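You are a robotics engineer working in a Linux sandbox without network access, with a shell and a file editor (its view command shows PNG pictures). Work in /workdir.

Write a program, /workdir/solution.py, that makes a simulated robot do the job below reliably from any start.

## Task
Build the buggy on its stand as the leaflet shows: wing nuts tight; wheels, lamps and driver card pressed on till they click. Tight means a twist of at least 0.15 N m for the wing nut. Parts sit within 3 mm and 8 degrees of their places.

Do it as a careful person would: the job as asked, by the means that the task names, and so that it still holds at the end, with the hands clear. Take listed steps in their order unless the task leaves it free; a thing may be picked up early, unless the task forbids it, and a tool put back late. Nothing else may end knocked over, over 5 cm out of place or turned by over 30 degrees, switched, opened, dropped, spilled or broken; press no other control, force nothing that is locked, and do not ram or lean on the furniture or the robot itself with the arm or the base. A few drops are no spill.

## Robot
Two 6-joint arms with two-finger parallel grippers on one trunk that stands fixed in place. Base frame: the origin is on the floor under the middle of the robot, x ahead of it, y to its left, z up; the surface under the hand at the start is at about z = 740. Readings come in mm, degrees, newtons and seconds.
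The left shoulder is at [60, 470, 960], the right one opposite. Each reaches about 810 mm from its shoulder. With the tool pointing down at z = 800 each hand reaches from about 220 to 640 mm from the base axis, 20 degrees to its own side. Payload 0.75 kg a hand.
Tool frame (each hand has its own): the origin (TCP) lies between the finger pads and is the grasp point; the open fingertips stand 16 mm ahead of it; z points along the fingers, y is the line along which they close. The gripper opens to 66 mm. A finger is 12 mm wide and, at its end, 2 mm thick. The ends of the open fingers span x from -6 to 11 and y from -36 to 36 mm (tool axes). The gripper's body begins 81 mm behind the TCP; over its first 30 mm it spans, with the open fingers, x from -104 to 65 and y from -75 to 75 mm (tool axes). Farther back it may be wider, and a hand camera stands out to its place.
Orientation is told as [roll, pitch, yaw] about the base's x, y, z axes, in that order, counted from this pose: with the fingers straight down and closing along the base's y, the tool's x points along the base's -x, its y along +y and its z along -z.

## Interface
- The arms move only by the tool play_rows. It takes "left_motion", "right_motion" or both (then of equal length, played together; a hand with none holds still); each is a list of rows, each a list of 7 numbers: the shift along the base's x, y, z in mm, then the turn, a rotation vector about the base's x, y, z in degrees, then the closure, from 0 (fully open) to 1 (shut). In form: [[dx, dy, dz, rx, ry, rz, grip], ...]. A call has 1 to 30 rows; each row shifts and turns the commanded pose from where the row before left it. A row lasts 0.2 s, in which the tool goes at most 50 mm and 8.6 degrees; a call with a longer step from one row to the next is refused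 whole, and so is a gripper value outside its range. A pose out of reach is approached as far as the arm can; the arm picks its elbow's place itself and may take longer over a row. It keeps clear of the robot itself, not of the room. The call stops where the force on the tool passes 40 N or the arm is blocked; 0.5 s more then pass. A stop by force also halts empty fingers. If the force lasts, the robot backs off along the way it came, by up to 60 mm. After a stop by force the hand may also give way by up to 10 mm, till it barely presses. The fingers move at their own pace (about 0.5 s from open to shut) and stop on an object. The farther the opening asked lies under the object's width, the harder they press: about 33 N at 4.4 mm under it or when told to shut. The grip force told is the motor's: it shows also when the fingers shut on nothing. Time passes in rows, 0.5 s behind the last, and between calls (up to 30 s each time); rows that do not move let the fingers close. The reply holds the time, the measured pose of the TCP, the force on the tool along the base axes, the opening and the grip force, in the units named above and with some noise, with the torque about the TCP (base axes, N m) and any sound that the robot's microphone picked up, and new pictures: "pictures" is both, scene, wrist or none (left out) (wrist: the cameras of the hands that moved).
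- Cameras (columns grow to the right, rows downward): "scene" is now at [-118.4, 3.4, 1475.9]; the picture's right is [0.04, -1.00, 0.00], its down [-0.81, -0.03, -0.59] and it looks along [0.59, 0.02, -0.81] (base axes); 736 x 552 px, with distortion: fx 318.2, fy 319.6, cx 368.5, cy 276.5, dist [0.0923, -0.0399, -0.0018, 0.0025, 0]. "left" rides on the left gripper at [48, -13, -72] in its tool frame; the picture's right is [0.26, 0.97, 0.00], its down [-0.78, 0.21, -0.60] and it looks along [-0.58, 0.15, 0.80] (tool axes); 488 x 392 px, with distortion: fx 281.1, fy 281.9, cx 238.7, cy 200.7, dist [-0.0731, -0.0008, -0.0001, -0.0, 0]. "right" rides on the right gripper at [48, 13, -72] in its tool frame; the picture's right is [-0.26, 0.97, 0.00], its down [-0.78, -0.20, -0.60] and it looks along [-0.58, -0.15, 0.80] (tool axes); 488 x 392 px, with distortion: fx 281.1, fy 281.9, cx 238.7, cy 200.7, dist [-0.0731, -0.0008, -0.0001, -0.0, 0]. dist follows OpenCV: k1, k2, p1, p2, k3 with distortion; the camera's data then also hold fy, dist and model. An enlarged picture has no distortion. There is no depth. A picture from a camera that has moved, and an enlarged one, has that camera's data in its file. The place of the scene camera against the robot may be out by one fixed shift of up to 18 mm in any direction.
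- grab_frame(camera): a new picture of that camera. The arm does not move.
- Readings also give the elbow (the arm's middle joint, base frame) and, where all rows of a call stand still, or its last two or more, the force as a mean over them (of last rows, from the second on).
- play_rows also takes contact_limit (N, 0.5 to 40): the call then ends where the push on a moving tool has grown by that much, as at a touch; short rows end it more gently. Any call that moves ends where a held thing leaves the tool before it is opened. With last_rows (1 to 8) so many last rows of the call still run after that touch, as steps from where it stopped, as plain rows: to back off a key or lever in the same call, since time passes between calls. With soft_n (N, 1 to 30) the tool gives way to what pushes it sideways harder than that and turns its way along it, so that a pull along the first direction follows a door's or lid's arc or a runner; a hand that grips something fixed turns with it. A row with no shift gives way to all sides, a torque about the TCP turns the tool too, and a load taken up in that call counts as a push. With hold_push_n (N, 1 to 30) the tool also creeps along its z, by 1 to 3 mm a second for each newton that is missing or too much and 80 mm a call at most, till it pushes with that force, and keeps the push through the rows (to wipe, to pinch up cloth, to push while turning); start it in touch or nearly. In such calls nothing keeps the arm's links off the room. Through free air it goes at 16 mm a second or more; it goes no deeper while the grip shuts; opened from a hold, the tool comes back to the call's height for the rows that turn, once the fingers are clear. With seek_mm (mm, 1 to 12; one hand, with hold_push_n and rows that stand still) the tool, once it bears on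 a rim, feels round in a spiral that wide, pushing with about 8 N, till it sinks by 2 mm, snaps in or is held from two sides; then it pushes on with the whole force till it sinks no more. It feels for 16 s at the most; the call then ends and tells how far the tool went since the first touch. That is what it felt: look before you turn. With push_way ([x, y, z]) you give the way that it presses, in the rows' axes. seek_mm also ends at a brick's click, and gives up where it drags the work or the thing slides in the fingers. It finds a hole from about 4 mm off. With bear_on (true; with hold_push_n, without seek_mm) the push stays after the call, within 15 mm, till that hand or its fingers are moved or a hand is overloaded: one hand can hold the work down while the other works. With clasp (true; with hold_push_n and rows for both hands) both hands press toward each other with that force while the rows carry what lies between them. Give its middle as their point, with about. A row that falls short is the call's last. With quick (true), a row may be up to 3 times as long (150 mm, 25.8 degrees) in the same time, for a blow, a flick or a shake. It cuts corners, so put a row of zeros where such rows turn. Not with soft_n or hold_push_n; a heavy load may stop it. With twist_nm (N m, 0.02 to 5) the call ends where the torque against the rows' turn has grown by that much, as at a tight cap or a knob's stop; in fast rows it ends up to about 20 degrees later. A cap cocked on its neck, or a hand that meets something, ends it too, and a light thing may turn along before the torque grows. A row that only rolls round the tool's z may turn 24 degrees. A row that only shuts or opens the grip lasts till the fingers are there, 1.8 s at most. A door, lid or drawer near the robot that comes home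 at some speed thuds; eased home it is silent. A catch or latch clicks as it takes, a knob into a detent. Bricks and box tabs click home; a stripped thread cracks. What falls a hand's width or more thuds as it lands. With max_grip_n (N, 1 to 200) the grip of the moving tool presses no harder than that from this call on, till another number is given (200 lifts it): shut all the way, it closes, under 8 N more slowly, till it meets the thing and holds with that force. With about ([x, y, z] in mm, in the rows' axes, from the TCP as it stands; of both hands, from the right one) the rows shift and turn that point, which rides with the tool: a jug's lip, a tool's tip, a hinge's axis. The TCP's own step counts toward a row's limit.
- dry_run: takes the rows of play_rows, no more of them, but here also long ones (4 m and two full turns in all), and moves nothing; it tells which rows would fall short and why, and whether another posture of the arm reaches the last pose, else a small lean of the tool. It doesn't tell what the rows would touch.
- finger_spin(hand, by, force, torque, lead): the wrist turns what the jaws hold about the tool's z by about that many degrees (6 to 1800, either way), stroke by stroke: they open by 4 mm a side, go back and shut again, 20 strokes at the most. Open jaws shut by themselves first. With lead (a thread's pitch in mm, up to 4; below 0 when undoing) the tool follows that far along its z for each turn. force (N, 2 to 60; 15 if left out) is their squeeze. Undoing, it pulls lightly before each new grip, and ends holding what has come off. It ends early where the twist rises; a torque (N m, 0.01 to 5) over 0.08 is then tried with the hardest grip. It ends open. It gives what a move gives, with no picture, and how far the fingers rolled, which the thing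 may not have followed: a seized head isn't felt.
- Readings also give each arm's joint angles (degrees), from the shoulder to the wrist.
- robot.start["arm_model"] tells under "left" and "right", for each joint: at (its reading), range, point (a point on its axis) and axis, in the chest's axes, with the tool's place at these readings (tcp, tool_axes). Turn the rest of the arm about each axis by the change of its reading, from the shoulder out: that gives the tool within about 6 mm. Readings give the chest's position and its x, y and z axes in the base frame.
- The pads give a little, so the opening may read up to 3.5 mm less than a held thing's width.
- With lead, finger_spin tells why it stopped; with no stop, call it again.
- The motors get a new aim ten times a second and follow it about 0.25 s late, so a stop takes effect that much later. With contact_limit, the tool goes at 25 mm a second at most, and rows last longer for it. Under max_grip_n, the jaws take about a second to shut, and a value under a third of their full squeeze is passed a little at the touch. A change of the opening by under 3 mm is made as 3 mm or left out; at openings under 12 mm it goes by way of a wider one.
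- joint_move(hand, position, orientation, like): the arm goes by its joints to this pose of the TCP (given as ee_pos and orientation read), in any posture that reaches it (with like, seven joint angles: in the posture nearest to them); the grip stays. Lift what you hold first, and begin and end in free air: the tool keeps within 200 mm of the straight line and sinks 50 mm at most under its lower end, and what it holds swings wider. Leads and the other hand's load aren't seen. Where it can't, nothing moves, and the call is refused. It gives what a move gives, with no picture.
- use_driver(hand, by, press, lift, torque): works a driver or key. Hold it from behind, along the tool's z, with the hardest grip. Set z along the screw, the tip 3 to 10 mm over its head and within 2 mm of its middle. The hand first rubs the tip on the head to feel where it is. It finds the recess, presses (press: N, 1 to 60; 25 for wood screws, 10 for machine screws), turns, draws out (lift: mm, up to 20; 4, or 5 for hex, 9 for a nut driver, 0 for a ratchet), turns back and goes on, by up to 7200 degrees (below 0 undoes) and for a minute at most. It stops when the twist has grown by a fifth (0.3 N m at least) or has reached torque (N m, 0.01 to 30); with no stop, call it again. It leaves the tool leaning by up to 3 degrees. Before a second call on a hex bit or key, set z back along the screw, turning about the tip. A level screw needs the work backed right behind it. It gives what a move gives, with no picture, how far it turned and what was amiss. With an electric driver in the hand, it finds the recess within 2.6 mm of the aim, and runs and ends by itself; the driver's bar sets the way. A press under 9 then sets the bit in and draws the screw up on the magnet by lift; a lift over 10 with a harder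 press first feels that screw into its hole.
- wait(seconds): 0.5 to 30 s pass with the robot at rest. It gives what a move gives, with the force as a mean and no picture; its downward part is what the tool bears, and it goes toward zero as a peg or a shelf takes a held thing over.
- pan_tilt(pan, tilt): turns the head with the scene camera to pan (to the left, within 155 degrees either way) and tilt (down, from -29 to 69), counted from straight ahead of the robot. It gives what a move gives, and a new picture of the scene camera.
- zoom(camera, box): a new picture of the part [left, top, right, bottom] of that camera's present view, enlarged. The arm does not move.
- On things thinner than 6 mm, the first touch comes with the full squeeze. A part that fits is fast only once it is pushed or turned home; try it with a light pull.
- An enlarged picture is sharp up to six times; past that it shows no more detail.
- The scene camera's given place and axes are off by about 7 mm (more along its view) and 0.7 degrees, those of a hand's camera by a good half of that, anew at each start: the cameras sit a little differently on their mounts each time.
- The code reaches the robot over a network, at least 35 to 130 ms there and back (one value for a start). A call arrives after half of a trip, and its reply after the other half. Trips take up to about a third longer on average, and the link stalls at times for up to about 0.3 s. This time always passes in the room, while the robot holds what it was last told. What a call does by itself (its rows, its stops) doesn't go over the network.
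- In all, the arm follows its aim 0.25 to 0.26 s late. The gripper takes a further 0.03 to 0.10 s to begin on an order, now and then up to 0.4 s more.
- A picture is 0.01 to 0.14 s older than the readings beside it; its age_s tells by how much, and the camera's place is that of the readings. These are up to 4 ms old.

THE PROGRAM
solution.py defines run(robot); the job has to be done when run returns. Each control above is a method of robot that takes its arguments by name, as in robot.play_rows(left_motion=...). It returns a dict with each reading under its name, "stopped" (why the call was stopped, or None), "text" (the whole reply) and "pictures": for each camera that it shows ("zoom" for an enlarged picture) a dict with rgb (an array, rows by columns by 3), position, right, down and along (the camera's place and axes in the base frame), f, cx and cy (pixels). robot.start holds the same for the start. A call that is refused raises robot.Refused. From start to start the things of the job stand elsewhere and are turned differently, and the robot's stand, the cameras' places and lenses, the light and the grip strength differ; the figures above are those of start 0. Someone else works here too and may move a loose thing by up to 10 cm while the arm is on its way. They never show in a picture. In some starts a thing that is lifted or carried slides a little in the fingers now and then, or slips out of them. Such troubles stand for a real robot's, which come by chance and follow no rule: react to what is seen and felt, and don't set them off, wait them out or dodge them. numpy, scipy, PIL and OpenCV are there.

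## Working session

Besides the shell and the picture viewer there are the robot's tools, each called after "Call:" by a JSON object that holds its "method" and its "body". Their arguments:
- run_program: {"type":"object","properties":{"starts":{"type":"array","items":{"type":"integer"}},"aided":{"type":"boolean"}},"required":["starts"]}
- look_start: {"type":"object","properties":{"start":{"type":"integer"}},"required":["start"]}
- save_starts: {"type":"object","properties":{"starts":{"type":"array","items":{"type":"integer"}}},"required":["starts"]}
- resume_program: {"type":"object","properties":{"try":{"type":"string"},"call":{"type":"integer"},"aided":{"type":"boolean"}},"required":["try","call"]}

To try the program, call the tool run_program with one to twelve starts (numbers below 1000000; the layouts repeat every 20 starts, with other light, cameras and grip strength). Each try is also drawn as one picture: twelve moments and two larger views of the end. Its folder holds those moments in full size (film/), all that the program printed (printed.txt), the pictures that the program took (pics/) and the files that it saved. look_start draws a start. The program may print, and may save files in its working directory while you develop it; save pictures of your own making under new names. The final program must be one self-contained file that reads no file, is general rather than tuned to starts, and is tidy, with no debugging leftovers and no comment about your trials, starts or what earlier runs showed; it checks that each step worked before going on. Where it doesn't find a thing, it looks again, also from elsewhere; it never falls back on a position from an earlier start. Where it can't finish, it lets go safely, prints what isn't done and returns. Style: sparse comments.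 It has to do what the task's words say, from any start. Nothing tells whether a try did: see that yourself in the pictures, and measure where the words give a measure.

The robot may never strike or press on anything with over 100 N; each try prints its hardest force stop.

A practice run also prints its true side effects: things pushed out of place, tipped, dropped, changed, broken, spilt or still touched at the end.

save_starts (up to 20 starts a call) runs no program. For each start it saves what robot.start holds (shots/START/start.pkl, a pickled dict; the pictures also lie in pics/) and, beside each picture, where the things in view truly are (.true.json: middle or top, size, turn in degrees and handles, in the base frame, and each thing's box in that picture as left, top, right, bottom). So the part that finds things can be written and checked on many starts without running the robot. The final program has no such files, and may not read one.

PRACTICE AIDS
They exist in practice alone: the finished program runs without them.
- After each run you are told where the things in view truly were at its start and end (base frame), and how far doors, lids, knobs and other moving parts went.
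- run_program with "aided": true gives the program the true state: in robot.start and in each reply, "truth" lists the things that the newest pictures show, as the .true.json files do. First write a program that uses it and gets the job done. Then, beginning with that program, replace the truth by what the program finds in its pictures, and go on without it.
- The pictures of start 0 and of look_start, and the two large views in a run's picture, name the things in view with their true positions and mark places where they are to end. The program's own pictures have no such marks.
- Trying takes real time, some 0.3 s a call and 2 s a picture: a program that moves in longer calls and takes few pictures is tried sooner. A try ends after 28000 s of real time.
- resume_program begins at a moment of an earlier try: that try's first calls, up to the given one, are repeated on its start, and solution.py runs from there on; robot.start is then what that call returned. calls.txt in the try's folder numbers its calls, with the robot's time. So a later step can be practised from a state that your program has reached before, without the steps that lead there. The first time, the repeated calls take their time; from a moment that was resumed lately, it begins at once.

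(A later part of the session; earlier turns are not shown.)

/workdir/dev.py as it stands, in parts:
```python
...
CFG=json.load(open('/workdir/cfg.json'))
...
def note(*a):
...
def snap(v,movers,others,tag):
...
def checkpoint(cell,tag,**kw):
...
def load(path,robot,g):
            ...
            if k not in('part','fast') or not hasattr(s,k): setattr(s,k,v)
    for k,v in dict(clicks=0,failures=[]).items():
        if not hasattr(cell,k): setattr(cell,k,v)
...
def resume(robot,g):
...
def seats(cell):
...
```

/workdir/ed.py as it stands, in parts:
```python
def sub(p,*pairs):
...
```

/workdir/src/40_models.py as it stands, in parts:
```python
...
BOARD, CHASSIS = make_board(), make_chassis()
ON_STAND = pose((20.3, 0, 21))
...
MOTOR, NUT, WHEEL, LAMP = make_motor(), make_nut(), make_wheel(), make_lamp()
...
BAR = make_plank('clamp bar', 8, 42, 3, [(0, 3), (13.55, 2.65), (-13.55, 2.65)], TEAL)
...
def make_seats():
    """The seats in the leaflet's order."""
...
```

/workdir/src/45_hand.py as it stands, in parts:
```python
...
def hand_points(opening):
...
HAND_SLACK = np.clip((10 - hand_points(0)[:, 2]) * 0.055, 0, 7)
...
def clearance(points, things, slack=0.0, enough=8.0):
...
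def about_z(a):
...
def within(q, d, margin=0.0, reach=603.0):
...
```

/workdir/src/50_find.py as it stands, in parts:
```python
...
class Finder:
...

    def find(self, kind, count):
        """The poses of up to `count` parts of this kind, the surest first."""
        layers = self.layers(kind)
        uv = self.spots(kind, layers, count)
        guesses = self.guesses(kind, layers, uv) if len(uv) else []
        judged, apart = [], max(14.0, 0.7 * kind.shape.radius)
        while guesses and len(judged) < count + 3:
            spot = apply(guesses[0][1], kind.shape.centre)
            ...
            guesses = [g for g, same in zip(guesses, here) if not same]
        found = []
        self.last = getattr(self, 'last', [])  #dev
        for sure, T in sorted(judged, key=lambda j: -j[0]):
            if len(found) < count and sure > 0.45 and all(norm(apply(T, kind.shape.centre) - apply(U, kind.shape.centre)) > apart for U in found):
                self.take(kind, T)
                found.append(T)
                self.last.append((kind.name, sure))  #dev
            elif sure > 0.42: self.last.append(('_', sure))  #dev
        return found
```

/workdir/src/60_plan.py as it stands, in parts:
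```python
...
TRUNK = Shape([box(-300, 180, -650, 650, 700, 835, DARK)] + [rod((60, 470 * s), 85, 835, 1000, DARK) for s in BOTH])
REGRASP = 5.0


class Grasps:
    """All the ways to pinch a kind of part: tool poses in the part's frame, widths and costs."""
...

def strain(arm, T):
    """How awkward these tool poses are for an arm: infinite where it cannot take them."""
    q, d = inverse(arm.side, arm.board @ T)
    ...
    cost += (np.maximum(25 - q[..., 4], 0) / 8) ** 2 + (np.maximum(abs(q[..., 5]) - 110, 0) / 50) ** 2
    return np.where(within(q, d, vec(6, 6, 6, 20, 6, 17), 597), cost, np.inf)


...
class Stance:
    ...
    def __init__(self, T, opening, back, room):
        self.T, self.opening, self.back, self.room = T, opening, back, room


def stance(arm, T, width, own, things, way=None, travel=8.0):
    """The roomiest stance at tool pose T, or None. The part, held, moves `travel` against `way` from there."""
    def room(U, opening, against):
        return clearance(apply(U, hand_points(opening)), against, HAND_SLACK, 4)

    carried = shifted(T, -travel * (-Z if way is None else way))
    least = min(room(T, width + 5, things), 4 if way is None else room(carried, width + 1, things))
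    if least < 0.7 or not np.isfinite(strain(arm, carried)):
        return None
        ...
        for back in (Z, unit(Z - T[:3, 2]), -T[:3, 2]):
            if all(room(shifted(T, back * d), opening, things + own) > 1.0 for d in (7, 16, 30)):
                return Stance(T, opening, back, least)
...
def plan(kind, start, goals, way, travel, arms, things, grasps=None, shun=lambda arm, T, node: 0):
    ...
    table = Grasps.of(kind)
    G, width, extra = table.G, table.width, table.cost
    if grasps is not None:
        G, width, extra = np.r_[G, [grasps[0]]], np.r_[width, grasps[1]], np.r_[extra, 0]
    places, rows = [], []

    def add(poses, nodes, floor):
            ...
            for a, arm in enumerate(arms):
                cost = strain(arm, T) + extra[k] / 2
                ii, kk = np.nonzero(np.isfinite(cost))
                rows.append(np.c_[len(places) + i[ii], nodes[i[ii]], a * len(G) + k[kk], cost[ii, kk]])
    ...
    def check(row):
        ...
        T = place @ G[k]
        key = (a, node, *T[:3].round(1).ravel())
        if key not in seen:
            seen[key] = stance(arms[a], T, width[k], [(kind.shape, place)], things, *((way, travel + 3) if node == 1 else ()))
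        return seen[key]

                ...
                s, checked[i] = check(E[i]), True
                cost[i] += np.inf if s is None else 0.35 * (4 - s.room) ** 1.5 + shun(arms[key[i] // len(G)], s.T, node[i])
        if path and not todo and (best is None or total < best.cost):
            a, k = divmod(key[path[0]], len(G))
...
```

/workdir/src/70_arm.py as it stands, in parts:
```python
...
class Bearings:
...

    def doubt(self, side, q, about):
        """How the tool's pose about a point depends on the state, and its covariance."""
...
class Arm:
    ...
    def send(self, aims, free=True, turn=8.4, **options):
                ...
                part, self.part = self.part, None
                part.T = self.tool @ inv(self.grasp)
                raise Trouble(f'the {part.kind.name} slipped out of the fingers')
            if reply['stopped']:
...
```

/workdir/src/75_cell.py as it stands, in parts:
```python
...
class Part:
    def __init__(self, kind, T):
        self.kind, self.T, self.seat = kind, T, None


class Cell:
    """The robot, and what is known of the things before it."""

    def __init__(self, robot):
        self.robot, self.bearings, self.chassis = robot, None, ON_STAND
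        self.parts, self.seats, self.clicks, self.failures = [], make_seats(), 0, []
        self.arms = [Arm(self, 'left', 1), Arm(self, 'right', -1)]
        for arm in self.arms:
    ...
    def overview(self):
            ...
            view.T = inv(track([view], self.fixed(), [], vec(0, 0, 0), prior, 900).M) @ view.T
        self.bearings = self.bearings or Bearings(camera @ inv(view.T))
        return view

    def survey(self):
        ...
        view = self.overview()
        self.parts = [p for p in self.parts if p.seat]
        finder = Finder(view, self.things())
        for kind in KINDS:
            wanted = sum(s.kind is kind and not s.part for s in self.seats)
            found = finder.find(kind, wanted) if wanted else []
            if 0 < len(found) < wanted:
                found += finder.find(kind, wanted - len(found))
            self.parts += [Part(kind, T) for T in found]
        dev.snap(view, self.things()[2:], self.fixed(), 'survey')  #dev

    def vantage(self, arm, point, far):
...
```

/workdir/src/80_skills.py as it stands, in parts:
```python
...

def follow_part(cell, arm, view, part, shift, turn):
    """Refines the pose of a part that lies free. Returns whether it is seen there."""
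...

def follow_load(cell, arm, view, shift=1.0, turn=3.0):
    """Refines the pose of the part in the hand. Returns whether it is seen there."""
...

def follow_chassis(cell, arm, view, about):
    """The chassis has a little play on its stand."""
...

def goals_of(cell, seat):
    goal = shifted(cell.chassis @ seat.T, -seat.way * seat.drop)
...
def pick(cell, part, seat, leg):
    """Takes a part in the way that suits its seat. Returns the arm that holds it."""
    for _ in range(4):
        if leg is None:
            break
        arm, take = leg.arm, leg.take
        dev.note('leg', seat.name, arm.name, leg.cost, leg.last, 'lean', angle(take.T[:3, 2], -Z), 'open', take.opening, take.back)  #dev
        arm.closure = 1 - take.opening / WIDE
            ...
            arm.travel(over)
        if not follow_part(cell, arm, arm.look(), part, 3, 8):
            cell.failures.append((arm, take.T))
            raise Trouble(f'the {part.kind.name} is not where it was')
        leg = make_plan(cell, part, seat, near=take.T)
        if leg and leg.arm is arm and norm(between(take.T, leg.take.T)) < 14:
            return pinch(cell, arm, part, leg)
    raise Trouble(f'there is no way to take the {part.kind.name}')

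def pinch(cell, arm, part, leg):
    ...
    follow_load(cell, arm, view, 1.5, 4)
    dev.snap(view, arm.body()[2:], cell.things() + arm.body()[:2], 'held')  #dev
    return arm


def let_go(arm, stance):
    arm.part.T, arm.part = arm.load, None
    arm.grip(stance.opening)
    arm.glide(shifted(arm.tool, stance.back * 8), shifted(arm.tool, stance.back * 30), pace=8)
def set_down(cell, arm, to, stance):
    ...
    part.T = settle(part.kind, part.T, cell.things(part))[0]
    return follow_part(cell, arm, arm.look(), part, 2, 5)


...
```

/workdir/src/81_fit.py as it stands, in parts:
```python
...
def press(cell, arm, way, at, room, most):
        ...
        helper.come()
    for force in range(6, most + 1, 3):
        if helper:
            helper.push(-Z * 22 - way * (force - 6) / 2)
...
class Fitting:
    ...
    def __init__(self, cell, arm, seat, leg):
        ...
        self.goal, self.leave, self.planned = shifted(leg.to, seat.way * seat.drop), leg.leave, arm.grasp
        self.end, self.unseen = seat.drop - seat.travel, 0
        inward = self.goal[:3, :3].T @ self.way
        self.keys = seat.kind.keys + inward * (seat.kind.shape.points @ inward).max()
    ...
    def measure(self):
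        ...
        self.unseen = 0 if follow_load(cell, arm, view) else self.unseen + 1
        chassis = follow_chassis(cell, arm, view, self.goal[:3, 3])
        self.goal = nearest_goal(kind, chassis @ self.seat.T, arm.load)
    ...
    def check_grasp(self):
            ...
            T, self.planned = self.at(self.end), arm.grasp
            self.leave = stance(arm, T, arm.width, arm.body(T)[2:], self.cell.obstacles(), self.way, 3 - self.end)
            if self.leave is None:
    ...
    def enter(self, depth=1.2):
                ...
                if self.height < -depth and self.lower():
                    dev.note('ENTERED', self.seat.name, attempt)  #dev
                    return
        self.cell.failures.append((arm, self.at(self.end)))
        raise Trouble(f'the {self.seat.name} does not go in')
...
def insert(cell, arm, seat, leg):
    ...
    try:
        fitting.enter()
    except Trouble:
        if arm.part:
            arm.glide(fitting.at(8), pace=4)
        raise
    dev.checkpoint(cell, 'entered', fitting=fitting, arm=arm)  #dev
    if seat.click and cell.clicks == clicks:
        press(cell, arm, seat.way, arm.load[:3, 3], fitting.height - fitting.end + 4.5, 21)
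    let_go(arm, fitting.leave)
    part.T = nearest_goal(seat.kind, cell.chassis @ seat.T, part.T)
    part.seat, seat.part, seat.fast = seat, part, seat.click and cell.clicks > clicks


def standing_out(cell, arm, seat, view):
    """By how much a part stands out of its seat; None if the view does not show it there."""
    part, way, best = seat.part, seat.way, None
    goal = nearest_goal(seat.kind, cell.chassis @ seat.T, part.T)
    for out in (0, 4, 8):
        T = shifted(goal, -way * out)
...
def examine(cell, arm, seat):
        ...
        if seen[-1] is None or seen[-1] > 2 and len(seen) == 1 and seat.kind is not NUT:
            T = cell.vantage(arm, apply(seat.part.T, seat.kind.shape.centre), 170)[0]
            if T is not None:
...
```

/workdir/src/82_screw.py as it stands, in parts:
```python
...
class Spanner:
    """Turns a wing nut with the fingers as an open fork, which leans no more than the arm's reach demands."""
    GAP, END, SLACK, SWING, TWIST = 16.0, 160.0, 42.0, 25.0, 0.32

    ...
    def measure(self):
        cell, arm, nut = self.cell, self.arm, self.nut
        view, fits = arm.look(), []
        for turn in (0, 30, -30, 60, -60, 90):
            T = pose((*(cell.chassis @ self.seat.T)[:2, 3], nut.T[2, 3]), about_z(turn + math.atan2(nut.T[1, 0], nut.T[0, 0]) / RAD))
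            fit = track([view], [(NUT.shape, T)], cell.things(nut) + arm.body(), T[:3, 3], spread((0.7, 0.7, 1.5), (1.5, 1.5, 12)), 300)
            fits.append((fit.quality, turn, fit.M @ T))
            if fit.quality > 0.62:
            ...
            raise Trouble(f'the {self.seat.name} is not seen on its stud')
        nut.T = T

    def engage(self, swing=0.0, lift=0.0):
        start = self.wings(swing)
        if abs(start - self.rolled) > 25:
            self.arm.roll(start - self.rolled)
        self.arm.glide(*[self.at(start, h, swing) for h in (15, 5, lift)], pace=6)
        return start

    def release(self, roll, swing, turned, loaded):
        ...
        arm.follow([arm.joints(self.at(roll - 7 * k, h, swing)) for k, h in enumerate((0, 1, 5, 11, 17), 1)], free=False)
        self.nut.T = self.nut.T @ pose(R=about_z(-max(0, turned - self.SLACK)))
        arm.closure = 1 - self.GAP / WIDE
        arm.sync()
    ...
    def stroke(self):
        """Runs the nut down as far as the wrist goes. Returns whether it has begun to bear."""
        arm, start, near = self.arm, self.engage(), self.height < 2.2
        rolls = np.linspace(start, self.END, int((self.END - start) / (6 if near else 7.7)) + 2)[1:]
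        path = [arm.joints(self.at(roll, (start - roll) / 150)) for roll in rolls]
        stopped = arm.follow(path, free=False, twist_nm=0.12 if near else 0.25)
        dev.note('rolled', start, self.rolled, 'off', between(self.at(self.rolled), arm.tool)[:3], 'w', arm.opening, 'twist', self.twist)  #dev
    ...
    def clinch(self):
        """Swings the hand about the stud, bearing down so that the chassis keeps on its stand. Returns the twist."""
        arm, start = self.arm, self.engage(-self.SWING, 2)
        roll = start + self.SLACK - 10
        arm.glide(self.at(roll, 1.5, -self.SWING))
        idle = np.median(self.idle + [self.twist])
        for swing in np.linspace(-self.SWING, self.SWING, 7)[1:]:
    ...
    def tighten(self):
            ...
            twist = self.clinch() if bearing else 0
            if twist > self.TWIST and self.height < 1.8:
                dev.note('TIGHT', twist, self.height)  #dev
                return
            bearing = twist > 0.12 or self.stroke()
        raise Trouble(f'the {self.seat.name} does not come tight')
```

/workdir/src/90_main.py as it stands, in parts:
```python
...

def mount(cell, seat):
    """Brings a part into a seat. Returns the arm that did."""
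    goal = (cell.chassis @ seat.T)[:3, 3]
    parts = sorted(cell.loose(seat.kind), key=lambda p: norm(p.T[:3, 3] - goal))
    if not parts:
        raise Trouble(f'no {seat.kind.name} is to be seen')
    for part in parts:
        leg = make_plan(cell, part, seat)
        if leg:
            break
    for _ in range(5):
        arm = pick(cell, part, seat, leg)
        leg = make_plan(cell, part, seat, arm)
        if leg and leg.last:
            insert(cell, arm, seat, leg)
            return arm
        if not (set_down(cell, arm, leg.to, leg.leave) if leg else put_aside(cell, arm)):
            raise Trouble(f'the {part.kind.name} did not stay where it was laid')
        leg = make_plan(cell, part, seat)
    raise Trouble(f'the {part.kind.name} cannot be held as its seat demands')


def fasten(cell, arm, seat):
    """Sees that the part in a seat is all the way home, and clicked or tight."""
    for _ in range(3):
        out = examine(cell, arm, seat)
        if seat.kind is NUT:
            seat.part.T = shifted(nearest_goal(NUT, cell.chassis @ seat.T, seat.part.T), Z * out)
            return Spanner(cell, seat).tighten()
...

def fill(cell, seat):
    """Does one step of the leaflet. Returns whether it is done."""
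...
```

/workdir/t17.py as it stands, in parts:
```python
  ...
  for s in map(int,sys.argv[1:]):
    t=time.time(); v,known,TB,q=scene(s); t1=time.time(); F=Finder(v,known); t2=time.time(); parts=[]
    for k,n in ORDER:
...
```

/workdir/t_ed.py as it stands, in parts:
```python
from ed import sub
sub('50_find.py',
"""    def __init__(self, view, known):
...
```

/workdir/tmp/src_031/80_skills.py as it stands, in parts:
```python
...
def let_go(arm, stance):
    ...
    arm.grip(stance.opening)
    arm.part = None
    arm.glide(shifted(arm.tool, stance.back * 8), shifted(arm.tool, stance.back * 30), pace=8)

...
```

```bash
cd /workdir && cp -r src tmp/src_032
cat > tmp/e.py <<'E'
from ed import sub
# ---- finder
sub('50_find.py',
'''    def find(self, kind, count):
        """The poses of up to `count` parts of this kind, the surest first."""
        layers = self.layers(kind)
        uv = self.spots(kind, layers, count)
        guesses = self.guesses(kind, layers, uv) if len(uv) else []
        judged, apart = [], max(14.0, 0.7 * kind.shape.radius)
''','''    def find(self, kind, count, but=(), least=0.45):
        """The poses of up to `count` parts of this kind, the surest first, but none at the points given."""
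        layers = self.layers(kind)
        uv = self.spots(kind, layers, count + len(but))
        guesses = self.guesses(kind, layers, uv) if len(uv) else []
        judged, apart = [], max(14.0, 0.7 * kind.shape.radius)
        taken = list(but) + [apply(T, shape.centre) for shape, T in self.known if shape is kind.shape]
''',
'''        found = []
        self.last = getattr(self, 'last', [])  #dev
        for sure, T in sorted(judged, key=lambda j: -j[0]):
            if len(found) < count and sure > 0.45 and all(norm(apply(T, kind.shape.centre) - apply(U, kind.shape.centre)) > apart for U in found):
                self.take(kind, T)
                found.append(T)
''','''        found = []
        self.last = getattr(self, 'last', [])  #dev
        for sure, T in sorted(judged, key=lambda j: -j[0]):
            centre = apply(T, kind.shape.centre)
            if len(found) < count and sure > least and all(norm(centre - p) > 0.8 * apart for p in taken):
                self.take(kind, T)
                found.append(T)
                taken.append(centre)
''')
# ---- planner
sub('60_plan.py',
'''def strain(arm, T):
    """How awkward these tool poses are for an arm: infinite where it cannot take them."""''',
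'''def strain(arm, T, spare=1.0):
    """How awkward these tool poses are for an arm: infinite where it cannot take them with so much to spare."""''',
'''    return np.where(within(q, d, vec(6, 6, 6, 20, 6, 17), 597), cost, np.inf)''',
'''    return np.where(within(q, d, np.multiply.outer(spare, vec(6, 6, 6, 20, 6, 17)), 603 - 6 * spare), cost, np.inf)''',
'''def stance(arm, T, width, own, things, way=None, travel=8.0):
    """The roomiest stance at tool pose T, or None. The part, held, moves `travel` against `way` from there."""
    def room(U, opening, against):
        return clearance(apply(U, hand_points(opening)), against, HAND_SLACK, 4)
''','''def stance(arm, T, width, own, things, way=None, travel=8.0, spare=1.0):
    """The roomiest stance at tool pose T, or None. The part, held, moves `travel` against `way` from there."""
    def room(U, opening, against):
        return clearance(apply(U, hand_points(opening)), against, HAND_SLACK * spare, 4)
''',
'''    if least < 0.7 or not np.isfinite(strain(arm, carried)):''','''    if least < 0.7 * spare or not np.isfinite(strain(arm, carried, spare)):''',
'''things + own) > 1.0 for d''','''things + own) > spare for d''',
'''REGRASP = 5.0
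''','''REGRASP = 5.0
# The share of the usual margins that is still asked for once a part is in the hand.
HELD = 0.3
''',
'''    G, width, extra = table.G, table.width, table.cost
    if grasps is not None:
        G, width, extra = np.r_[G, [grasps[0]]], np.r_[width, grasps[1]], np.r_[extra, 0]
''','''    G, width, extra, spare = table.G, table.width, table.cost, np.ones(len(table.G))
    if grasps is not None:
        G, width, extra, spare = np.r_[G, [grasps[0]]], np.r_[width, grasps[1]], np.r_[extra, 0], np.r_[spare, HELD]
''',
'''                cost = strain(arm, T) + extra[k] / 2
''','''                cost = strain(arm, T, spare[k]) + extra[k] / 2 + np.where((spare[k] < 1) & (a > 0), np.inf, 0)
''',
'''        key = (a, node, *T[:3].round(1).ravel())
        if key not in seen:
            seen[key] = stance(arms[a], T, width[k], [(kind.shape, place)], things, *((way, travel + 3) if node == 1 else ()))
''','''        key = (a, node, spare[k], *T[:3].round(1).ravel())
        if key not in seen:
            entry = (way, travel + 3) if node == 1 else (None, 8)
            seen[key] = stance(arms[a], T, width[k], [(kind.shape, place)], things, *entry, spare[k])
''',
'''                cost[i] += np.inf if s is None else 0.35 * (4 - s.room) ** 1.5 + shun(arms[key[i] // len(G)], s.T, node[i])
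''','''                cost[i] += np.inf if s is None else s.cost + shun(arms[key[i] // len(G)], s.T, node[i])
''',
'''        self.T, self.opening, self.back, self.room = T, opening, back, room
''','''        self.T, self.opening, self.back = T, opening, back
        self.cost = 0.35 * (4 - room) ** 1.5 + 2 * max(0, 1.6 - room)
        self.room = room  #dev
''')
# ---- cell
sub('75_cell.py',
'''        self.parts, self.seats, self.clicks, self.failures = [], make_seats(), 0, []
''','''        self.parts, self.seats, self.clicks = [], make_seats(), 0
        self.failures, self.ghosts, self.landmark = [], [], None
''',
'''        self.bearings = self.bearings or Bearings(camera @ inv(view.T))
        return view
''','''        self.notice(camera @ inv(view.T))
        return view

    def notice(self, board):
        """Takes in where the head sees the board, which may have slid since it last did."""
        if self.bearings is None:
            self.bearings = Bearings(board)
        elif norm(between(self.landmark[0], board) * (1, 1, 0, 0, 0, 4)) > 4:
            dev.note('BOARD SLID', between(self.landmark[0], board))  #dev
            self.bearings.shift(board @ inv(self.landmark[0]) @ self.landmark[1])
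        self.landmark = board, self.bearings.board()

    def lacking(self, kind):
        return sum(s.kind is kind and not s.part for s in self.seats) - len(self.loose(kind))
''',
'''        finder = Finder(view, self.things())
        for kind in KINDS:
            wanted = sum(s.kind is kind and not s.part for s in self.seats)
            found = finder.find(kind, wanted) if wanted else []
            if 0 < len(found) < wanted:
                found += finder.find(kind, wanted - len(found))
            self.parts += [Part(kind, T) for T in found]
        dev.snap(view, self.things()[2:], self.fixed(), 'survey')  #dev
''','''        finder = Finder(view, self.things(), vec(0, 0, 0), 750)
        for kind in KINDS:
            while self.lacking(kind):
                found = finder.find(kind, self.lacking(kind), [p for k, p in self.ghosts if k is kind])
                self.parts += [Part(kind, T) for T in found]
                if not found:
                    break
        dev.note('survey', [(n, round(s, 2)) for n, s in getattr(finder, 'last', [])], 'LACKING', [k.name for k in KINDS if self.lacking(k)])  #dev
        dev.snap(view, self.things()[2:], self.fixed(), 'survey')  #dev

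    def sweep(self):
        """Looks over the board with the hands' cameras for the parts that the head does not see."""
        for arm in self.arms[::-1]:
            for x, y in ((-150, 150), (-150, 390), (60, 440), (90, 220), (-20, 300), (120, 40)):
                point = vec(x, y * arm.side, 0)
                T = self.vantage(arm, point, 250)[0] if any(map(self.lacking, KINDS)) else None
                if T is not None:
                    arm.travel(T)
                    view = arm.look()
                    finder = Finder(view, self.things() + arm.body(), point, 190)
                    for kind in filter(self.lacking, KINDS):
                        self.parts += [Part(kind, U) for U in finder.find(kind, self.lacking(kind), least=0.55)]
                    dev.note('sweep', point, [(n, round(s, 2)) for n, s in getattr(finder, 'last', [])])  #dev
                    dev.snap(view, self.things()[2:], self.fixed() + arm.body(), 'sweep')  #dev
        if any(map(self.lacking, KINDS)):
            self.ghosts = []
''')
sub('70_arm.py',
'''    def doubt(self, side, q, about):''','''    def shift(self, board):
        self.x[:6] = between(self.start, board)
        self.jolt(3)

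    def doubt(self, side, q, about):''')
# ---- skills
s=open('src/80_skills.py').read()
a=s.index('def follow_part'); b=s.index('def follow_load')
s=s[:a]+'''def follow_part(cell, arm, view, part, shift, turn, search=0):
    """Refines the pose of a part that lies free, and looks for it as far round as `search`. Returns whether it is seen."""
    kind, around = part.kind, cell.things(part)

    def refine(T, shift, turn, handicap):
        prior = leeway(kind, settle(kind, T, around)[1], shift, turn)
        fit = track([view], [(kind.shape, T)], around + arm.body(), apply(T, kind.shape.centre), prior, 300)
        dev.note('part', kind.name, between(part.T, fit.M @ T), fit.quality, fit.points, handicap)  #dev
        return (fit.quality - handicap) * (fit.points > 20), fit.M @ T

    fits = [refine(part.T, shift, turn, 0)]
    if search and fits[0][0] < 0.8:
        finder = Finder(view, around + arm.body(), apply(part.T, kind.shape.centre), search)
        fits += [refine(T, 1, 3, 0.03 if norm(between(part.T, T)[:3]) < 25 else 0.1) for T in finder.find(kind, 1)]
    quality, T = max(fits, key=lambda f: f[0])
    dev.snap(view, [(kind.shape, T)], around + arm.body(), 'part')  #dev
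    if quality > 0.4:
        part.T = T
    return quality > 0.4


def regain(cell, arm, part):
    """Finds a part that should lie before the hand, if need be from farther off."""
    if follow_part(cell, arm, arm.look(), part, 3, 8, 120):
        return
    centre = apply(part.T, part.kind.shape.centre)
    T = cell.vantage(arm, centre, 230)[0]
    if T is not None:
        arm.travel(T)
        if follow_part(cell, arm, arm.look(), part, 3, 8, 150):
            return
    cell.ghosts.append((part.kind, centre))
    raise Trouble(f'the {part.kind.name} is not where it was')


'''+s[b:]
a=s.index('def follow_chassis'); b=s.index('def goals_of')
s=s[:a]+'''def follow_chassis(cell, arm, view):
    """The chassis has a little play on its stand. Returns its pose as this view shows it."""
    fitted = [p for p in cell.parts if p.seat]
    movers = [(CHASSIS, cell.chassis)] + [(p.kind.shape, p.T) for p in fitted if p.kind in (MOTOR, BAR)]
    around = [(shape, T) for shape, T in cell.things() if not any(T is U for _, U in movers)] + arm.body()
    fit = track([view], movers, around, ON_STAND[:3, 3], spread((0.5, 0.5, 0.25), (0.15, 0.15, 0.7)), 600)
    dev.note('chassis', between(ON_STAND, fit.M @ cell.chassis), fit.quality, fit.points)  #dev
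    if fit.quality < 0.3:
        return cell.chassis
    seen = fit.M @ cell.chassis
    play = vec(0.6, 0.6, 0, 0, 0, 1.8)
    M = motion(np.clip(between(ON_STAND, seen), -play, play), ON_STAND[:3, 3]) @ ON_STAND @ inv(cell.chassis)
    cell.chassis = M @ cell.chassis
    for part in fitted:
        part.T = M @ part.T
    return seen


'''+s[b:]
open('src/80_skills.py','w').write(s)
sub('80_skills.py',
'''    """Takes a part in the way that suits its seat. Returns the arm that holds it."""
    for _ in range(4):''','''    """Takes a part in the way that suits its seat. Returns the leg that it has begun."""
    for _ in range(5):''',
'''        if not follow_part(cell, arm, arm.look(), part, 3, 8):
            cell.failures.append((arm, take.T))
            raise Trouble(f'the {part.kind.name} is not where it was')
        leg = make_plan(cell, part, seat, near=take.T)
        if leg and leg.arm is arm and norm(between(take.T, leg.take.T)) < 14:
            return pinch(cell, arm, part, leg)
''','''        regain(cell, arm, part)
        if norm(between(arm.tool, over)) > 40 and norm(between(grasp, inv(part.T) @ take.T)) < 10:
            # The part is there, but hidden from a hand that comes this way.
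            cell.failures.append((arm, take.T))
        leg = make_plan(cell, part, seat, near=take.T)
        if leg and leg.arm is arm and norm(between(take.T, leg.take.T)) < 14 and norm(between(arm.tool, over)) < 40:
            pinch(cell, arm, part, leg)
            return leg
''',
'''        arm, take = leg.arm, leg.take
        dev.note('leg\'''','''        arm, take, grasp = leg.arm, leg.take, inv(part.T) @ leg.take.T
        dev.note('leg\'''',
''''held')  #dev
    return arm
''',''''held')  #dev
''',
'''    return follow_part(cell, arm, arm.look(), part, 2, 5)
''','''    regain(cell, arm, part)
''')
sub('81_fit.py',
'follow_chassis(cell, arm, view, self.goal[:3, 3])','follow_chassis(cell, arm, view)',
'self.cell.obstacles(), self.way, 3 - self.end)','self.cell.obstacles(), self.way, 3 - self.end, HELD)',
'''    goal = nearest_goal(seat.kind, cell.chassis @ seat.T, part.T)
    for out''','''    goal = nearest_goal(seat.kind, follow_chassis(cell, arm, view) @ seat.T, part.T)
    for out''')
# ---- spanner
sub('82_screw.py',
'''TWIST = 16.0, 160.0, 42.0, 25.0, 0.32''','''TWIST, PITCH = 16.0, 160.0, 42.0, 25.0, 0.32, 0.75''',
'''        view, fits = arm.look(), []
        for turn in (0, 30, -30, 60, -60, 90):
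            T = pose((*(cell.chassis @ self.seat.T)[:2, 3], nut.T[2, 3]), about_z(turn + math.atan2(nut.T[1, 0], nut.T[0, 0]) / RAD))
''','''        view, fits = arm.look(), []
        stud = (follow_chassis(cell, arm, view) @ self.seat.T)[:2, 3]
        for turn in (0, 30, -30, 60, -60, 90):
            T = pose((*stud, nut.T[2, 3]), about_z(turn + math.atan2(nut.T[1, 0], nut.T[0, 0]) / RAD))
''',
'''        nut.T = T

    def engage(self, swing=0.0, lift=0.0):
        start = self.wings(swing)
        if abs(start - self.rolled) > 25:
            self.arm.roll(start - self.rolled)
        self.arm.glide(*[self.at(start, h, swing) for h in (15, 5, lift)], pace=6)
        return start
''','''        # The turns that it has made tell its height better than one picture does.
        nut.T = pose((*T[:2, 3], nut.T[2, 3] + np.clip(0.3 * (T[2, 3] - nut.T[2, 3]), -0.4, 0.25)), T[:3, :3])

    def engage(self, roll, swing, lifts):
        if abs(roll - self.rolled) > 25:
            self.arm.roll(roll - self.rolled)
        self.arm.glide(*[self.at(roll, h, swing) for h in lifts], pace=6)
''',
'''        self.nut.T = self.nut.T @ pose(R=about_z(-max(0, turned - self.SLACK)))
''','''        turned = max(0, turned - self.SLACK)
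        self.nut.T = self.nut.T @ pose(-Z * self.PITCH * turned / 360, about_z(-turned))
''',
'''        arm, start, near = self.arm, self.engage(), self.height < 2.2
''','''        arm, start, near = self.arm, self.wings(), self.height < 2.2
        self.engage(start, 0, (15, 5, 0))
''',
'twist_nm=0.12 if near else 0.25)','twist_nm=0.12)',
'''        arm, start = self.arm, self.engage(-self.SWING, 2)
        roll = start + self.SLACK - 10
        arm.glide(self.at(roll, 1.5, -self.SWING))
''','''        arm, start = self.arm, self.wings(-self.SWING)
        roll = start + self.SLACK - 15
        self.engage(roll, -self.SWING, (15, 8))
        arm.settle(self.at(roll, 6, -self.SWING), Z)
        arm.creep(-Z * 4.5)
''',
'''            if twist > self.TWIST and self.height < 1.8:''','''            if twist > self.TWIST and self.height < 3:''',
'''            bearing = twist > 0.12 or self.stroke()''','''            bearing = 0.12 < twist <= self.TWIST or self.stroke()''')
E
python tmp/e.py 2>&1 || PYTHONPATH=. python tmp/e.py; grep -vE " (look|load|chassis|key) |  (glide|creep|stroke) " runs/032_start12/log.txt | sed -n 1,45p | cut -c1-170
```

```text
280 0s PLACED front wing nut [-0.3 -0.1 -0.6 0.9 0.1 0.1] out [-0.6] 0.76 96.39
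282 517s nut [-56.0 -0.4 27.7] turned -0.64 tilt 1.78 0.78 1
284 529s STOP stopped in row 24 (left hand): the torque grew by the amount asked; the commanded pose is now the measured one
284 529s rolled -62.56 65.04 off [0.7 -0.5 -2.1] w 16.00 twist -0.11
289 535s nut [-55.1 1.0 29.7] turned 2.93 tilt 0.65 0.67 1
292 540s swing -16.67 twist -0.04 idle 0.16 off [1.5 -2.0 1.7 -0.3 -0.2 0.1] F [5.2 -7.0 -0.1] w 16.00
293 542s swing -8.33 twist -0.03 idle 0.16 off [0.6 -3.4 1.6 -0.6 -0.2 0.1] F [-2.7 2.2 4.2] w 15.20
294 543s swing 0.00 twist -0.01 idle 0.16 off [-0.1 -3.5 1.4 -0.4 0.1 0.1] F [-8.6 9.7 4.9] w 16.00
295 544s swing 8.33 twist 0.02 idle 0.16 off [-1.1 -4.6 1.8 -0.7 0.0 0.2] F [-3.1 1.3 7.9] w 16.00
296 545s swing 16.67 twist -0.04 idle 0.16 off [-1.9 -5.5 1.9 -1.0 -0.1 -0.0] F [-1.9 -0.9 9.1] w 16.00
297 546s swing 25.00 twist 0.05 idle 0.16 off [-3.5 -6.1 1.7 -0.5 0.2 -0.1] F [-10.5 10.4 8.4] w 16.00
301 550s nut [-55.0 0.6 30.2] turned 32.56 tilt 1.50 0.65 2
304 556s STOP stopped in row 10 (left hand): the torque grew by the amount asked; the commanded pose is now the measured one
304 556s rolled -152.45 -106.37 off [-0.2 -0.9 0.0] w 14.40 twist 0.27
309 561s nut [-55.1 0.8 30.3] turned -2.98 tilt 1.59 0.69 1
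313 568s swing -16.67 twist 0.03 idle 0.13 off [-0.6 -0.7 -0.1 -0.2 -0.0 0.2] F [2.3 -5.1 4.7] w 16.00
314 569s swing -8.33 twist 0.28 idle 0.13 off [-0.9 -0.6 -0.1 -0.2 0.3 0.5] F [-9.4 6.8 2.3] w 17.20
315 570s swing 0.00 twist 0.21 idle 0.13 off [-1.2 -0.8 -0.1 -0.0 0.5 0.5] F [-10.8 10.6 4.2] w 18.00
316 571s swing 8.33 twist 0.52 idle 0.13 off [-1.5 -0.5 -0.1 -0.2 0.5 0.9] F [-4.1 3.0 5.1] w 18.00
320 576s nut [-55.3 0.8 30.0] turned 7.26 tilt 0.65 0.66 1
320 576s TIGHT 0.52 1.56
320 576s CHECKPOINT DONE front wing nut real 100
320 576s leg rear left wheel left 0.20 True lean 16.47 open 66.00 [0.0 0.0 1.0]
322 578s part wheel [0.4 -0.2 0.8 -0.3 3.4 0.5] 0.68 199.25
324 580s part wheel [-0.0 0.2 -0.4 -0.1 1.9 -0.1] 0.70 164.35
326 582s pinch off [-0.2 -0.3 0.1 0.1 0.3 0.0]
327 584s width 50.80 52
331 587s    seen aside [-1.2 0.0 14.7] h [10.1] turn [0.2 0.0 1.6] F [-7.1 5.1 -0.4]
333 589s    seen aside [1.0 0.0 0.7] h [6.1] turn [-0.2 0.0 0.1] F [-10.3 8.0 1.8]
336 591s    seen aside [0.2 0.0 0.4] h [-2.9] turn [-0.4 0.0 0.1] F [-11.1 8.2 2.1]
338 592s    seen aside [0.8 0.0 0.3] h [-8.1] turn [-0.1 0.0 -0.1] F [-13.3 10.7 4.3]
338 592s ENTERED rear left wheel 0
338 592s CHECKPOINT entered real 130
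339 593s thumb right 0.00 [85.1 -215.0 0.0] lean 0.00
346 602s thumb off [0.7 0.5 0.6 0.1 -0.0 0.0]
348 604s push 6 gone [0.8 -0.8 -0.2] F [-9.2 13.0 5.8] (array([ 2.3,  1.5, 26.9]), array([1.14775216, 0.42618728, 0.29400539]))
350 606s push 9 gone [0.9 -0.9 -0.3] F [-8.6 15.7 8.2] (array([-1.4, -2.3, 27.9]), array([1.16210569, 0.43379382, 0.28772387]))
352 607s push 12 gone [1.1 -1.0 -0.3] F [-11.1 22.2 9.1] (array([ 3.1, -1.3, 28.9]), array([1.28296783, 0.34506268, 0.18084378]))
354 609s push 15 gone [1.3 -2.6 -1.3] F [-2.8 18.6 7.8] (array([ 3.3, -2.3, 28.7]), array([1.40403702, 0.25651248, 0.17429974]))
355 610s SOUND ['snap']
356 611s push 18 gone [1.0 -3.3 -1.1] F [-6.3 22.9 8.4] (array([-0.7, -5.3, 29.3]), array([1.43159851, 0.17164428, 0.16768366]))
361 617s CHECKPOINT in rear left wheel real 207
362 617s PLACED rear left wheel [2.1 -2.3 0.6 -0.5 1.0 -1.5] out [-2.3] 0.57 128.58
362 617s CHECKPOINT DONE rear left wheel real 208
362 617s leg bumper left 0.03 True lean 7.96 open 34.00 [0.0 0.0 1.0]
```

```bash
cd /workdir && cat > tmp/e.py <<'E'
from ed import sub
sub('70_arm.py',
'''                part.T = self.tool @ inv(self.grasp)
''','''                part.T = settle(part.kind, self.load, self.cell.things(part))[0]
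''')
sub('75_cell.py',
'''        self.parts = [p for p in self.parts if p.seat]
''','''        before, self.parts = self.parts, [p for p in self.parts if p.seat]
''',
'''        dev.note('survey',''','''        # A part that the head does not see may still lie where a hand saw it.
        for part in before:
            others = [p.centre for p in self.parts] + [p for kind, p in self.ghosts if kind is part.kind]
            if self.lacking(part.kind) and not part.seat and all(norm(part.centre - p) > 12 for p in others):
                self.parts.append(part)
        dev.note('survey',''',
'''        self.kind, self.T, self.seat = kind, T, None
''','''        self.kind, self.T, self.seat = kind, T, None

    @property
    def centre(self):
        return apply(self.T, self.kind.shape.centre)
''')
sub('80_skills.py',
'''around + arm.body(), apply(part.T, kind.shape.centre), search)''','''around + arm.body(), part.centre, search)''',
'''    centre = apply(part.T, part.kind.shape.centre)
    T = cell.vantage(arm, centre, 230)[0]''','''    T = cell.vantage(arm, part.centre, 230)[0]''',
'''cell.ghosts.append((part.kind, centre))''','''cell.ghosts.append((part.kind, part.centre))''',
'''    arm.part.T, arm.part = arm.load, None
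    arm.grip(stance.opening)''','''    arm.part = None
    arm.grip(stance.opening)''',
'''    let_go(arm, stance)
    part.T = settle(part.kind, part.T, cell.things(part))[0]
''','''    part.T = settle(part.kind, arm.load, cell.things(part))[0]
    let_go(arm, stance)
''')
sub('81_fit.py',
'''    try:
        fitting.enter()
    except Trouble:
        if arm.part:
            arm.glide(fitting.at(8), pace=4)
        raise
    dev.checkpoint(cell, 'entered', fitting=fitting, arm=arm)  #dev
    if seat.click and cell.clicks == clicks:
        press(cell, arm, seat.way, arm.load[:3, 3], fitting.height - fitting.end + 4.5, 21)
    let_go(arm, fitting.leave)
    part.T = nearest_goal(seat.kind, cell.chassis @ seat.T, part.T)
    part.seat, seat.part, seat.fast = seat, part, seat.click and cell.clicks > clicks
''','''    try:
        fitting.enter()
        dev.checkpoint(cell, 'entered', fitting=fitting, arm=arm)  #dev
        if seat.click and cell.clicks == clicks:
            press(cell, arm, seat.way, arm.load[:3, 3], fitting.height - fitting.end + 4.5, 21)
    except Trouble as trouble:
        # A part that has gone in, or has left the fingers here, is looked for in its seat.
        dev.note('trouble in insert', trouble)  #dev
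        arm.relax()
        if arm.part and not fitting.entered:
            arm.glide(fitting.at(8), pace=4)
            raise
    part.T = nearest_goal(seat.kind, cell.chassis @ seat.T, arm.load)
    part.seat, seat.part, seat.fast = seat, part, seat.click and cell.clicks > clicks
    let_go(arm, fitting.leave)
''',
'''        self.end, self.unseen = seat.drop - seat.travel, 0
''','''        self.end, self.unseen, self.entered = seat.drop - seat.travel, 0, False
''',
'''                    dev.note('ENTERED', self.seat.name, attempt)  #dev
''','''                    dev.note('ENTERED', self.seat.name, attempt)  #dev
                    self.entered = True
''',
'''            self.leave = stance(arm, T, arm.width, arm.body(T)[2:], self.cell.obstacles(), self.way, 3 - self.end, HELD)
            if self.leave is None:
                raise Trouble(f'the {self.seat.name} has slid in the fingers')
''','''            leave = stance(arm, T, arm.width, arm.body(T)[2:], self.cell.obstacles(), self.way, 3 - self.end, HELD)
            if leave is None:
                raise Trouble(f'the {self.seat.name} has slid in the fingers')
            self.leave = leave
''',
'cell.vantage(arm, apply(seat.part.T, seat.kind.shape.centre), 170)','cell.vantage(arm, seat.part.centre, 170)',
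'''    for force in range(6, most + 1, 3):
        if helper:''','''    for force in range(6, most + 1, 3):
        if helper:''')
s=open('src/90_main.py').read()
a=s.index('def mount'); b=s.index('def fasten')
s=s[:a]+'''def mount(cell, seat):
    """Brings a part into a seat. Returns the arm that did."""
    if not cell.loose(seat.kind):
        cell.sweep()
    goal = (cell.chassis @ seat.T)[:3, 3]
    for part in sorted(cell.loose(seat.kind), key=lambda p: norm(p.centre - goal)):
        leg = make_plan(cell, part, seat)
        if leg:
            break
    else:
        raise Trouble(f'no {seat.kind.name} is to be had')
    for _ in range(5):
        begun = pick(cell, part, seat, leg)
        arm, leg = begun.arm, make_plan(cell, part, seat, begun.arm)
        if leg and leg.last:
            insert(cell, arm, seat, leg)
            return arm
        if begun.last or not leg:
            cell.failures.append((arm, begun.leave.T))
        if leg:
            set_down(cell, arm, leg.to, leg.leave)
        else:
            put_aside(cell, arm)
        leg = make_plan(cell, part, seat)
    raise Trouble(f'the {part.kind.name} cannot be held as its seat demands')


'''+s[b:]
a=s.index('def fill')
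s=s[:a]+'''def persist(cell, step, tries):
    """Does a step; after any trouble clears the hands, looks at the board anew and tries again."""
    for attempt in range(tries):
        try:
            if attempt:
                clear_hands(cell)
                cell.survey()
            step()
            return True
        except Trouble as trouble:
            print('trouble:', trouble)
            dev.note('TROUBLE', trouble)  #dev
    return False


def begin(cell):
    if not cell.parts:
        cell.survey()
    for arm in cell.arms[::-1]:
        cell.orient(arm)
    cell.sweep()
    dev.checkpoint(cell, 'start')  #dev


def fill(cell, seat):
    arm = cell.arms[0] if seat.part else mount(cell, seat)
    dev.checkpoint(cell, 'in ' + seat.name)  #dev
    fasten(cell, arm, seat)


def withdraw(cell):
    clear_hands(cell)
    for arm in cell.arms:
        arm.park()


def run(robot):
    if dev.run(robot, globals()): return  #dev
    cell = Cell(robot)
    todo = list(cell.seats)
    if persist(cell, lambda: begin(cell), 3):
        while todo and persist(cell, lambda: fill(cell, todo[0]), 8):
            todo.pop(0)
    if cell.bearings:
        persist(cell, lambda: withdraw(cell), 3)
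    print('not done: ' + ', '.join(seat.name for seat in todo) if todo else 'the buggy is built')
'''
open('src/90_main.py','w').write(s)
s=open('dev.py').read()
s=s.replace("dict(clicks=0,failures=[])","dict(clicks=0,failures=[],ghosts=[],landmark=(cell.bearings.board(),cell.bearings.board()))")
s+='''
def run(robot,g):
    import traceback
    if 'plain' in CFG:
        resume(robot,g); return False
    cell=resume(robot,g); bad=[]
    def guard(f):
        def step():
            try: f()
            except g['Trouble']: raise
            except Exception as e:
                if not isinstance(e,(ValueError,TypeError,IndexError,AttributeError,NameError,KeyError,ZeroDivisionError,np.linalg.LinAlgError,cv2.error)): raise
                note('BUG',traceback.format_exc()[-900:]); print('BUG',repr(e)[:100]); raise g['Trouble']('bug')
        return step
    if cell is None:
        cell=g['Cell'](robot)
        if not g['persist'](cell,guard(lambda:g['begin'](cell)),3): return True
    for seat in seats(cell):
        t=T
        if not g['persist'](cell,guard(lambda:g['fill'](cell,seat)),CFG.get('tries',4)):
            bad.append(seat.name); note('GIVEN UP',seat.name)
            try: g['clear_hands'](cell)
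            except g['Trouble']: pass
        seat.done=True
        checkpoint(cell,'DONE %s took %.0f'%(seat.name,T-t))
        if len(bad)>2: break
    g['persist'](cell,guard(lambda:g['withdraw'](cell)),2)
    print('given up:',bad,'sim %.0f real %.0f'%(T,time.time()-T0)); return True
'''
open('dev.py','w').write(s)
s=open('t17.py').read().replace('Finder(v,known)','Finder(v,known,vec(0,0,0),750)'); open('t17.py','w').write(s)
E
PYTHONPATH=. python tmp/e.py && python build.py && export OMP_NUM_THREADS=1 && (python t17.py 0 1 2 3 4 5 6 7 8 9 > tmp/o1.txt; python t17.py 10 11 12 13 14 15 16 17 18 19 >> tmp/o1.txt; cut -c1-170 tmp/o1.txt; python t19.py)
```

```text
built {} 2284
0 [473.  38. 757.] [-0.1  0.3 -0.4] 0.66 18 t 0.5 0.5 9.8 mo79 mo78 mo78 mo77 _58 wh76 wh76 wh70 wh68 _66 cl73 cl72 _49 dr67 la76 la64 fl76 _62 _58 ba61 bu62 _61 _55 nu84
1 [478.  45. 755.] [ 0.2  0.3 -0.4] 0.65 17 t 0.4 1.9 15.3 mo83 mo82 mo79 mo76 _59 wh76 wh75 wh70 wh69 cl75 cl75 _42 dr69 la83 fl77 _60 _55 ba70 bu87 _77 _77 nu83 nu81 _5
2 [462. 160. 745.] [ 0.6  0.9 -0.2] 0.7 18 t 0.4 0.4 9.6 mo84 mo82 mo79 mo78 _58 _43 wh72 wh72 wh70 wh68 cl76 _76 cl74 _42 dr77 la83 la83 fl79 _61 ba53 _53 bu79 _79 _65 n
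3 [511.  61. 746.] [ 0.5  0.8 -0.2] 0.65 18 t 0.4 1.8 14.1 mo82 mo82 mo81 mo78 _42 wh75 wh74 wh72 wh70 cl75 cl74 _44 dr70 la83 la69 _68 _42 fl79 _60 ba66 _43 bu82 _78 _78
4 [473. -11. 746.] [-0.3  0.2  0.1] 0.64 18 t 0.4 1.8 13.6 mo82 mo79 mo78 mo78 _78 _57 wh79 wh76 wh68 wh68 _68 _63 cl76 _76 cl73 dr61 la91 la87 _45 fl69 _58 ba70 _51 bu84
5 [492. 109. 738.] [ 0.3  0.2 -0.2] 0.68 18 t 0.4 0.3 9.6 mo82 mo82 mo77 mo70 _58 _48 wh79 wh75 wh68 wh68 _67 _65 cl74 cl73 _59 _52 dr68 la89 la89 _42 fl76 _60 _57 ba63 b
6 [554.  90. 735.] [ 0.2  0.8 -0.3] 0.69 18 t 0.4 1.7 13.8 mo85 mo83 mo78 mo73 _61 wh79 wh74 wh73 wh72 cl77 cl76 _76 _44 dr75 la83 la77 _43 fl79 _61 _44 ba58 _47 bu67 _67
7 [466. 103. 737.] [0.3 0.7 0.2] 0.69 18 t 0.4 1.8 13.6 mo82 mo81 mo79 mo77 _58 wh76 wh75 wh75 wh72 _65 cl74 cl74 _73 _45 dr70 la69 la65 _42 fl79 _58 ba63 _46 _42 bu56 _5
8 [523. -20. 757.] [-0.3  0.5 -1. ] 0.68 18 t 0.3 0.3 9.1 mo83 mo82 mo80 mo79 _52 wh76 wh76 _75 wh69 wh68 _57 cl76 cl75 _75 _52 dr69 la84 la51 _42 fl73 _57 _51 ba67 _46 b
9 [474. -24. 750.] [-0.4 -0.1 -0.8] 0.72 17 t 0.4 0.3 9.5 mo82 mo82 mo81 mo79 _54 wh75 wh75 wh70 wh68 _44 cl77 _77 cl74 dr71 la73 fl71 _54 ba67 _65 bu76 _76 _53 nu87 nu83
10 [486.  10. 747.] [0.5 0.4 0.3] 0.66 18 t 0.4 1.5 15.6 mo83 mo80 mo80 _80 mo78 _61 _59 wh77 wh77 wh71 wh71 _70 cl76 cl75 _57 _44 dr66 la81 la80 _44 fl72 _61 ba57 _57 bu
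11 [458.  64. 756.] [0.  0.6 0.4] 0.7 18 t 0.4 0.5 10.3 mo81 mo80 mo79 mo78 wh76 wh73 wh71 wh63 _59 cl75 cl74 dr70 la79 la62 fl77 _59 _46 ba66 bu54 _50 _46 nu82 nu81 _54 
12 [409.  44. 753.] [0.1 0.3 0.2] 0.62 18 t 0.4 0.4 10.0 mo81 mo81 mo80 mo80 wh78 wh77 wh72 wh70 _57 cl77 _76 cl74 dr77 la73 la62 fl67 _53 ba66 _44 bu72 _71 nu90 nu83 _53
13 [510.  -2. 757.] [-0.3  0.7  0.3] 0.68 18 t 0.4 1.9 14.4 mo82 _82 mo81 mo80 mo80 wh78 wh77 wh71 wh68 cl78 cl78 _58 _43 _42 dr76 la85 la76 _47 _42 fl72 _57 _46 ba55 _54
14 [534.   3. 759.] [-0.3 -0.2  0.5] 0.62 18 t 0.4 1.8 14.8 mo82 mo81 _81 mo80 mo78 _78 wh77 wh76 wh71 wh67 cl74 cl73 _43 dr70 la76 la59 _43 fl69 _59 ba51 bu70 _53 _52 nu
15 [481.   9. 756.] [ 0.6  0.2 -0.5] 0.65 18 t 0.4 1.8 13.9 mo82 _82 mo81 mo78 mo77 wh75 wh74 wh70 wh67 _47 _46 cl75 cl75 _61 _44 dr72 la83 la75 _44 fl73 _60 ba55 bu63 _4
16 [477.  98. 742.] [-0.4  0.2  0.1] 0.64 18 t 0.4 1.7 13.5 mo81 mo79 mo74 mo73 _49 wh75 wh73 wh72 wh71 cl75 cl74 _74 _42 dr71 la74 la73 fl78 _60 _48 ba67 bu78 _77 _77 _4
17 [427.  46. 765.] [-0.7  0.1 -0.1] 0.69 18 t 0.4 1.8 14.2 mo83 mo81 _81 mo80 mo79 _59 wh77 wh74 wh73 _72 wh72 cl74 cl74 _43 dr63 la85 la79 fl78 _62 ba65 _43 bu79 _79 _7
18 [520. 125. 755.] [0.2 0.2 1. ] 0.68 17 t 0.4 1.8 14.4 mo82 mo82 mo80 _80 mo78 _65 wh75 wh74 wh74 wh70 _61 cl76 cl74 _51 _44 dr45 la90 la85 _42 fl79 _56 _55 bu46 _42 nu
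19 [458.  50. 748.] [ 0.3  0.9 -0.5] 0.7 18 t 0.4 0.4 9.6 mo80 mo80 mo79 mo76 wh74 wh73 wh72 _71 wh70 cl75 cl75 _61 dr72 _72 la83 la75 _43 fl76 _57 ba62 _42 bu77 _75 _66 
0 18 []
1 17 []
2 18 []
3 18 ['bumper 5']
4 18 []
5 18 ['wheel dir -1.00']
6 18 []
7 18 []
8 18 []
9 17 []
10 18 ['flag mast 4']
11 18 ['flag mast 4']
12 18 []
13 18 []
14 18 []
15 18 []
16 18 ['flag mast 4', 'wing nut 15']
17 18 []
18 17 ['bumper 8', 'block battery missing', 'wheel dir -1.00']
19 18 []
```

```bash
cd /workdir && export OMP_NUM_THREADS=1 && (timeout 560 python t23.py 2 3 4 12 > tmp/o1.txt 2>&1 & timeout 560 python t23.py 6 18 8 > tmp/o2.txt 2>&1; wait; cat tmp/o1.txt tmp/o2.txt)
```

```text
2 (470, 150) 11s rlmot:l1/15° rrmot:rl7/38° flmot:l1/15° frmot:l4/30° rcbar:l0/15° fcbar:l0/0° rwnut:ll9/60° fwnut:l3/68° rlwhe:l0/7° rrwhe:l3/15° flwhe:l0/0° frwhe:l0/0° bum:l0/0° llam:ll11/52° rlam:r6/52° dcar:rl11/52° bat:rl5/15° fmas:NONE
3 (520, 50) 6s rlmot:l1/30° rrmot:rl12/45° flmot:l1/38° frmot:r1/45° rcbar:l6/36° fcbar:l0/22° rwnut:l7/52° fwnut:lr9/60° rlwhe:l0/33° rrwhe:r2/47° flwhe:l0/7° frwhe:r0/21° bum:NONE llam:r4/52° rlam:NONE dcar:rl11/52° bat:rl6/38° fmas:NONE
4 (470, 0) 8s rlmot:l1/30° rrmot:r3/22° flmot:l1/23° frmot:r1/23° rcbar:l2/45° fcbar:l0/22° rwnut:l4/60° fwnut:l2/68° rlwhe:l0/27° rrwhe:r0/27° flwhe:l0/7° frwhe:r0/7° bum:l1/7° llam:r6/52° rlam:rl11/52° dcar:rr12/52° bat:r1/38° fmas:r1/45°
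12 (420, 50) 6s rlmot:l1/22° rrmot:r2/38° flmot:l1/15° frmot:r2/15° rcbar:l0/22° fcbar:l0/0° rwnut:l4/60° fwnut:ll8/68° rlwhe:l0/15° rrwhe:r1/27° flwhe:l0/0° frwhe:r0/7° bum:l0/0° llam:NONE rlam:r12/52° dcar:r6/52° bat:r1/38° fmas:r1/52°
6 (570, 100) 7s rlmot:l2/30° rrmot:rll17/45° flmot:l1/45° frmot:rl6/45° rcbar:l8/36° fcbar:l0/22° rwnut:l6/52° fwnut:l2/68° rlwhe:l0/33° rrwhe:NONE flwhe:l0/8° frwhe:r1/41° bum:NONE llam:r8/52° rlam:r7/52° dcar:rl11/52° bat:rl7/38° fmas:NONE
18 (520, 100) 9s rlmot:l2/22° rrmot:rl9/38° flmot:l1/45° frmot:rl6/37° rcbar:l2/45° fcbar:l0/7° rwnut:l4/60° fwnut:l3/68° rlwhe:l0/21° rrwhe:NONE flwhe:l0/0° frwhe:l1/31° bum:l3/0° llam:r7/52° rlam:rl11/52° dcar:rll34/52° ? fmas:NONE
8 (520, 0) 8s rlmot:l4/38° rrmot:r4/38° flmot:l1/23° frmot:r1/23° rcbar:l14/36° fcbar:l0/30° rwnut:l9/45° fwnut:l3/68° rlwhe:l1/37° rrwhe:r1/37° flwhe:l0/17° frwhe:r0/17° bum:l2/15° llam:rl11/52° rlam:rl11/52° dcar:rl11/52° bat:r3/52° fmas:r2/60°
```

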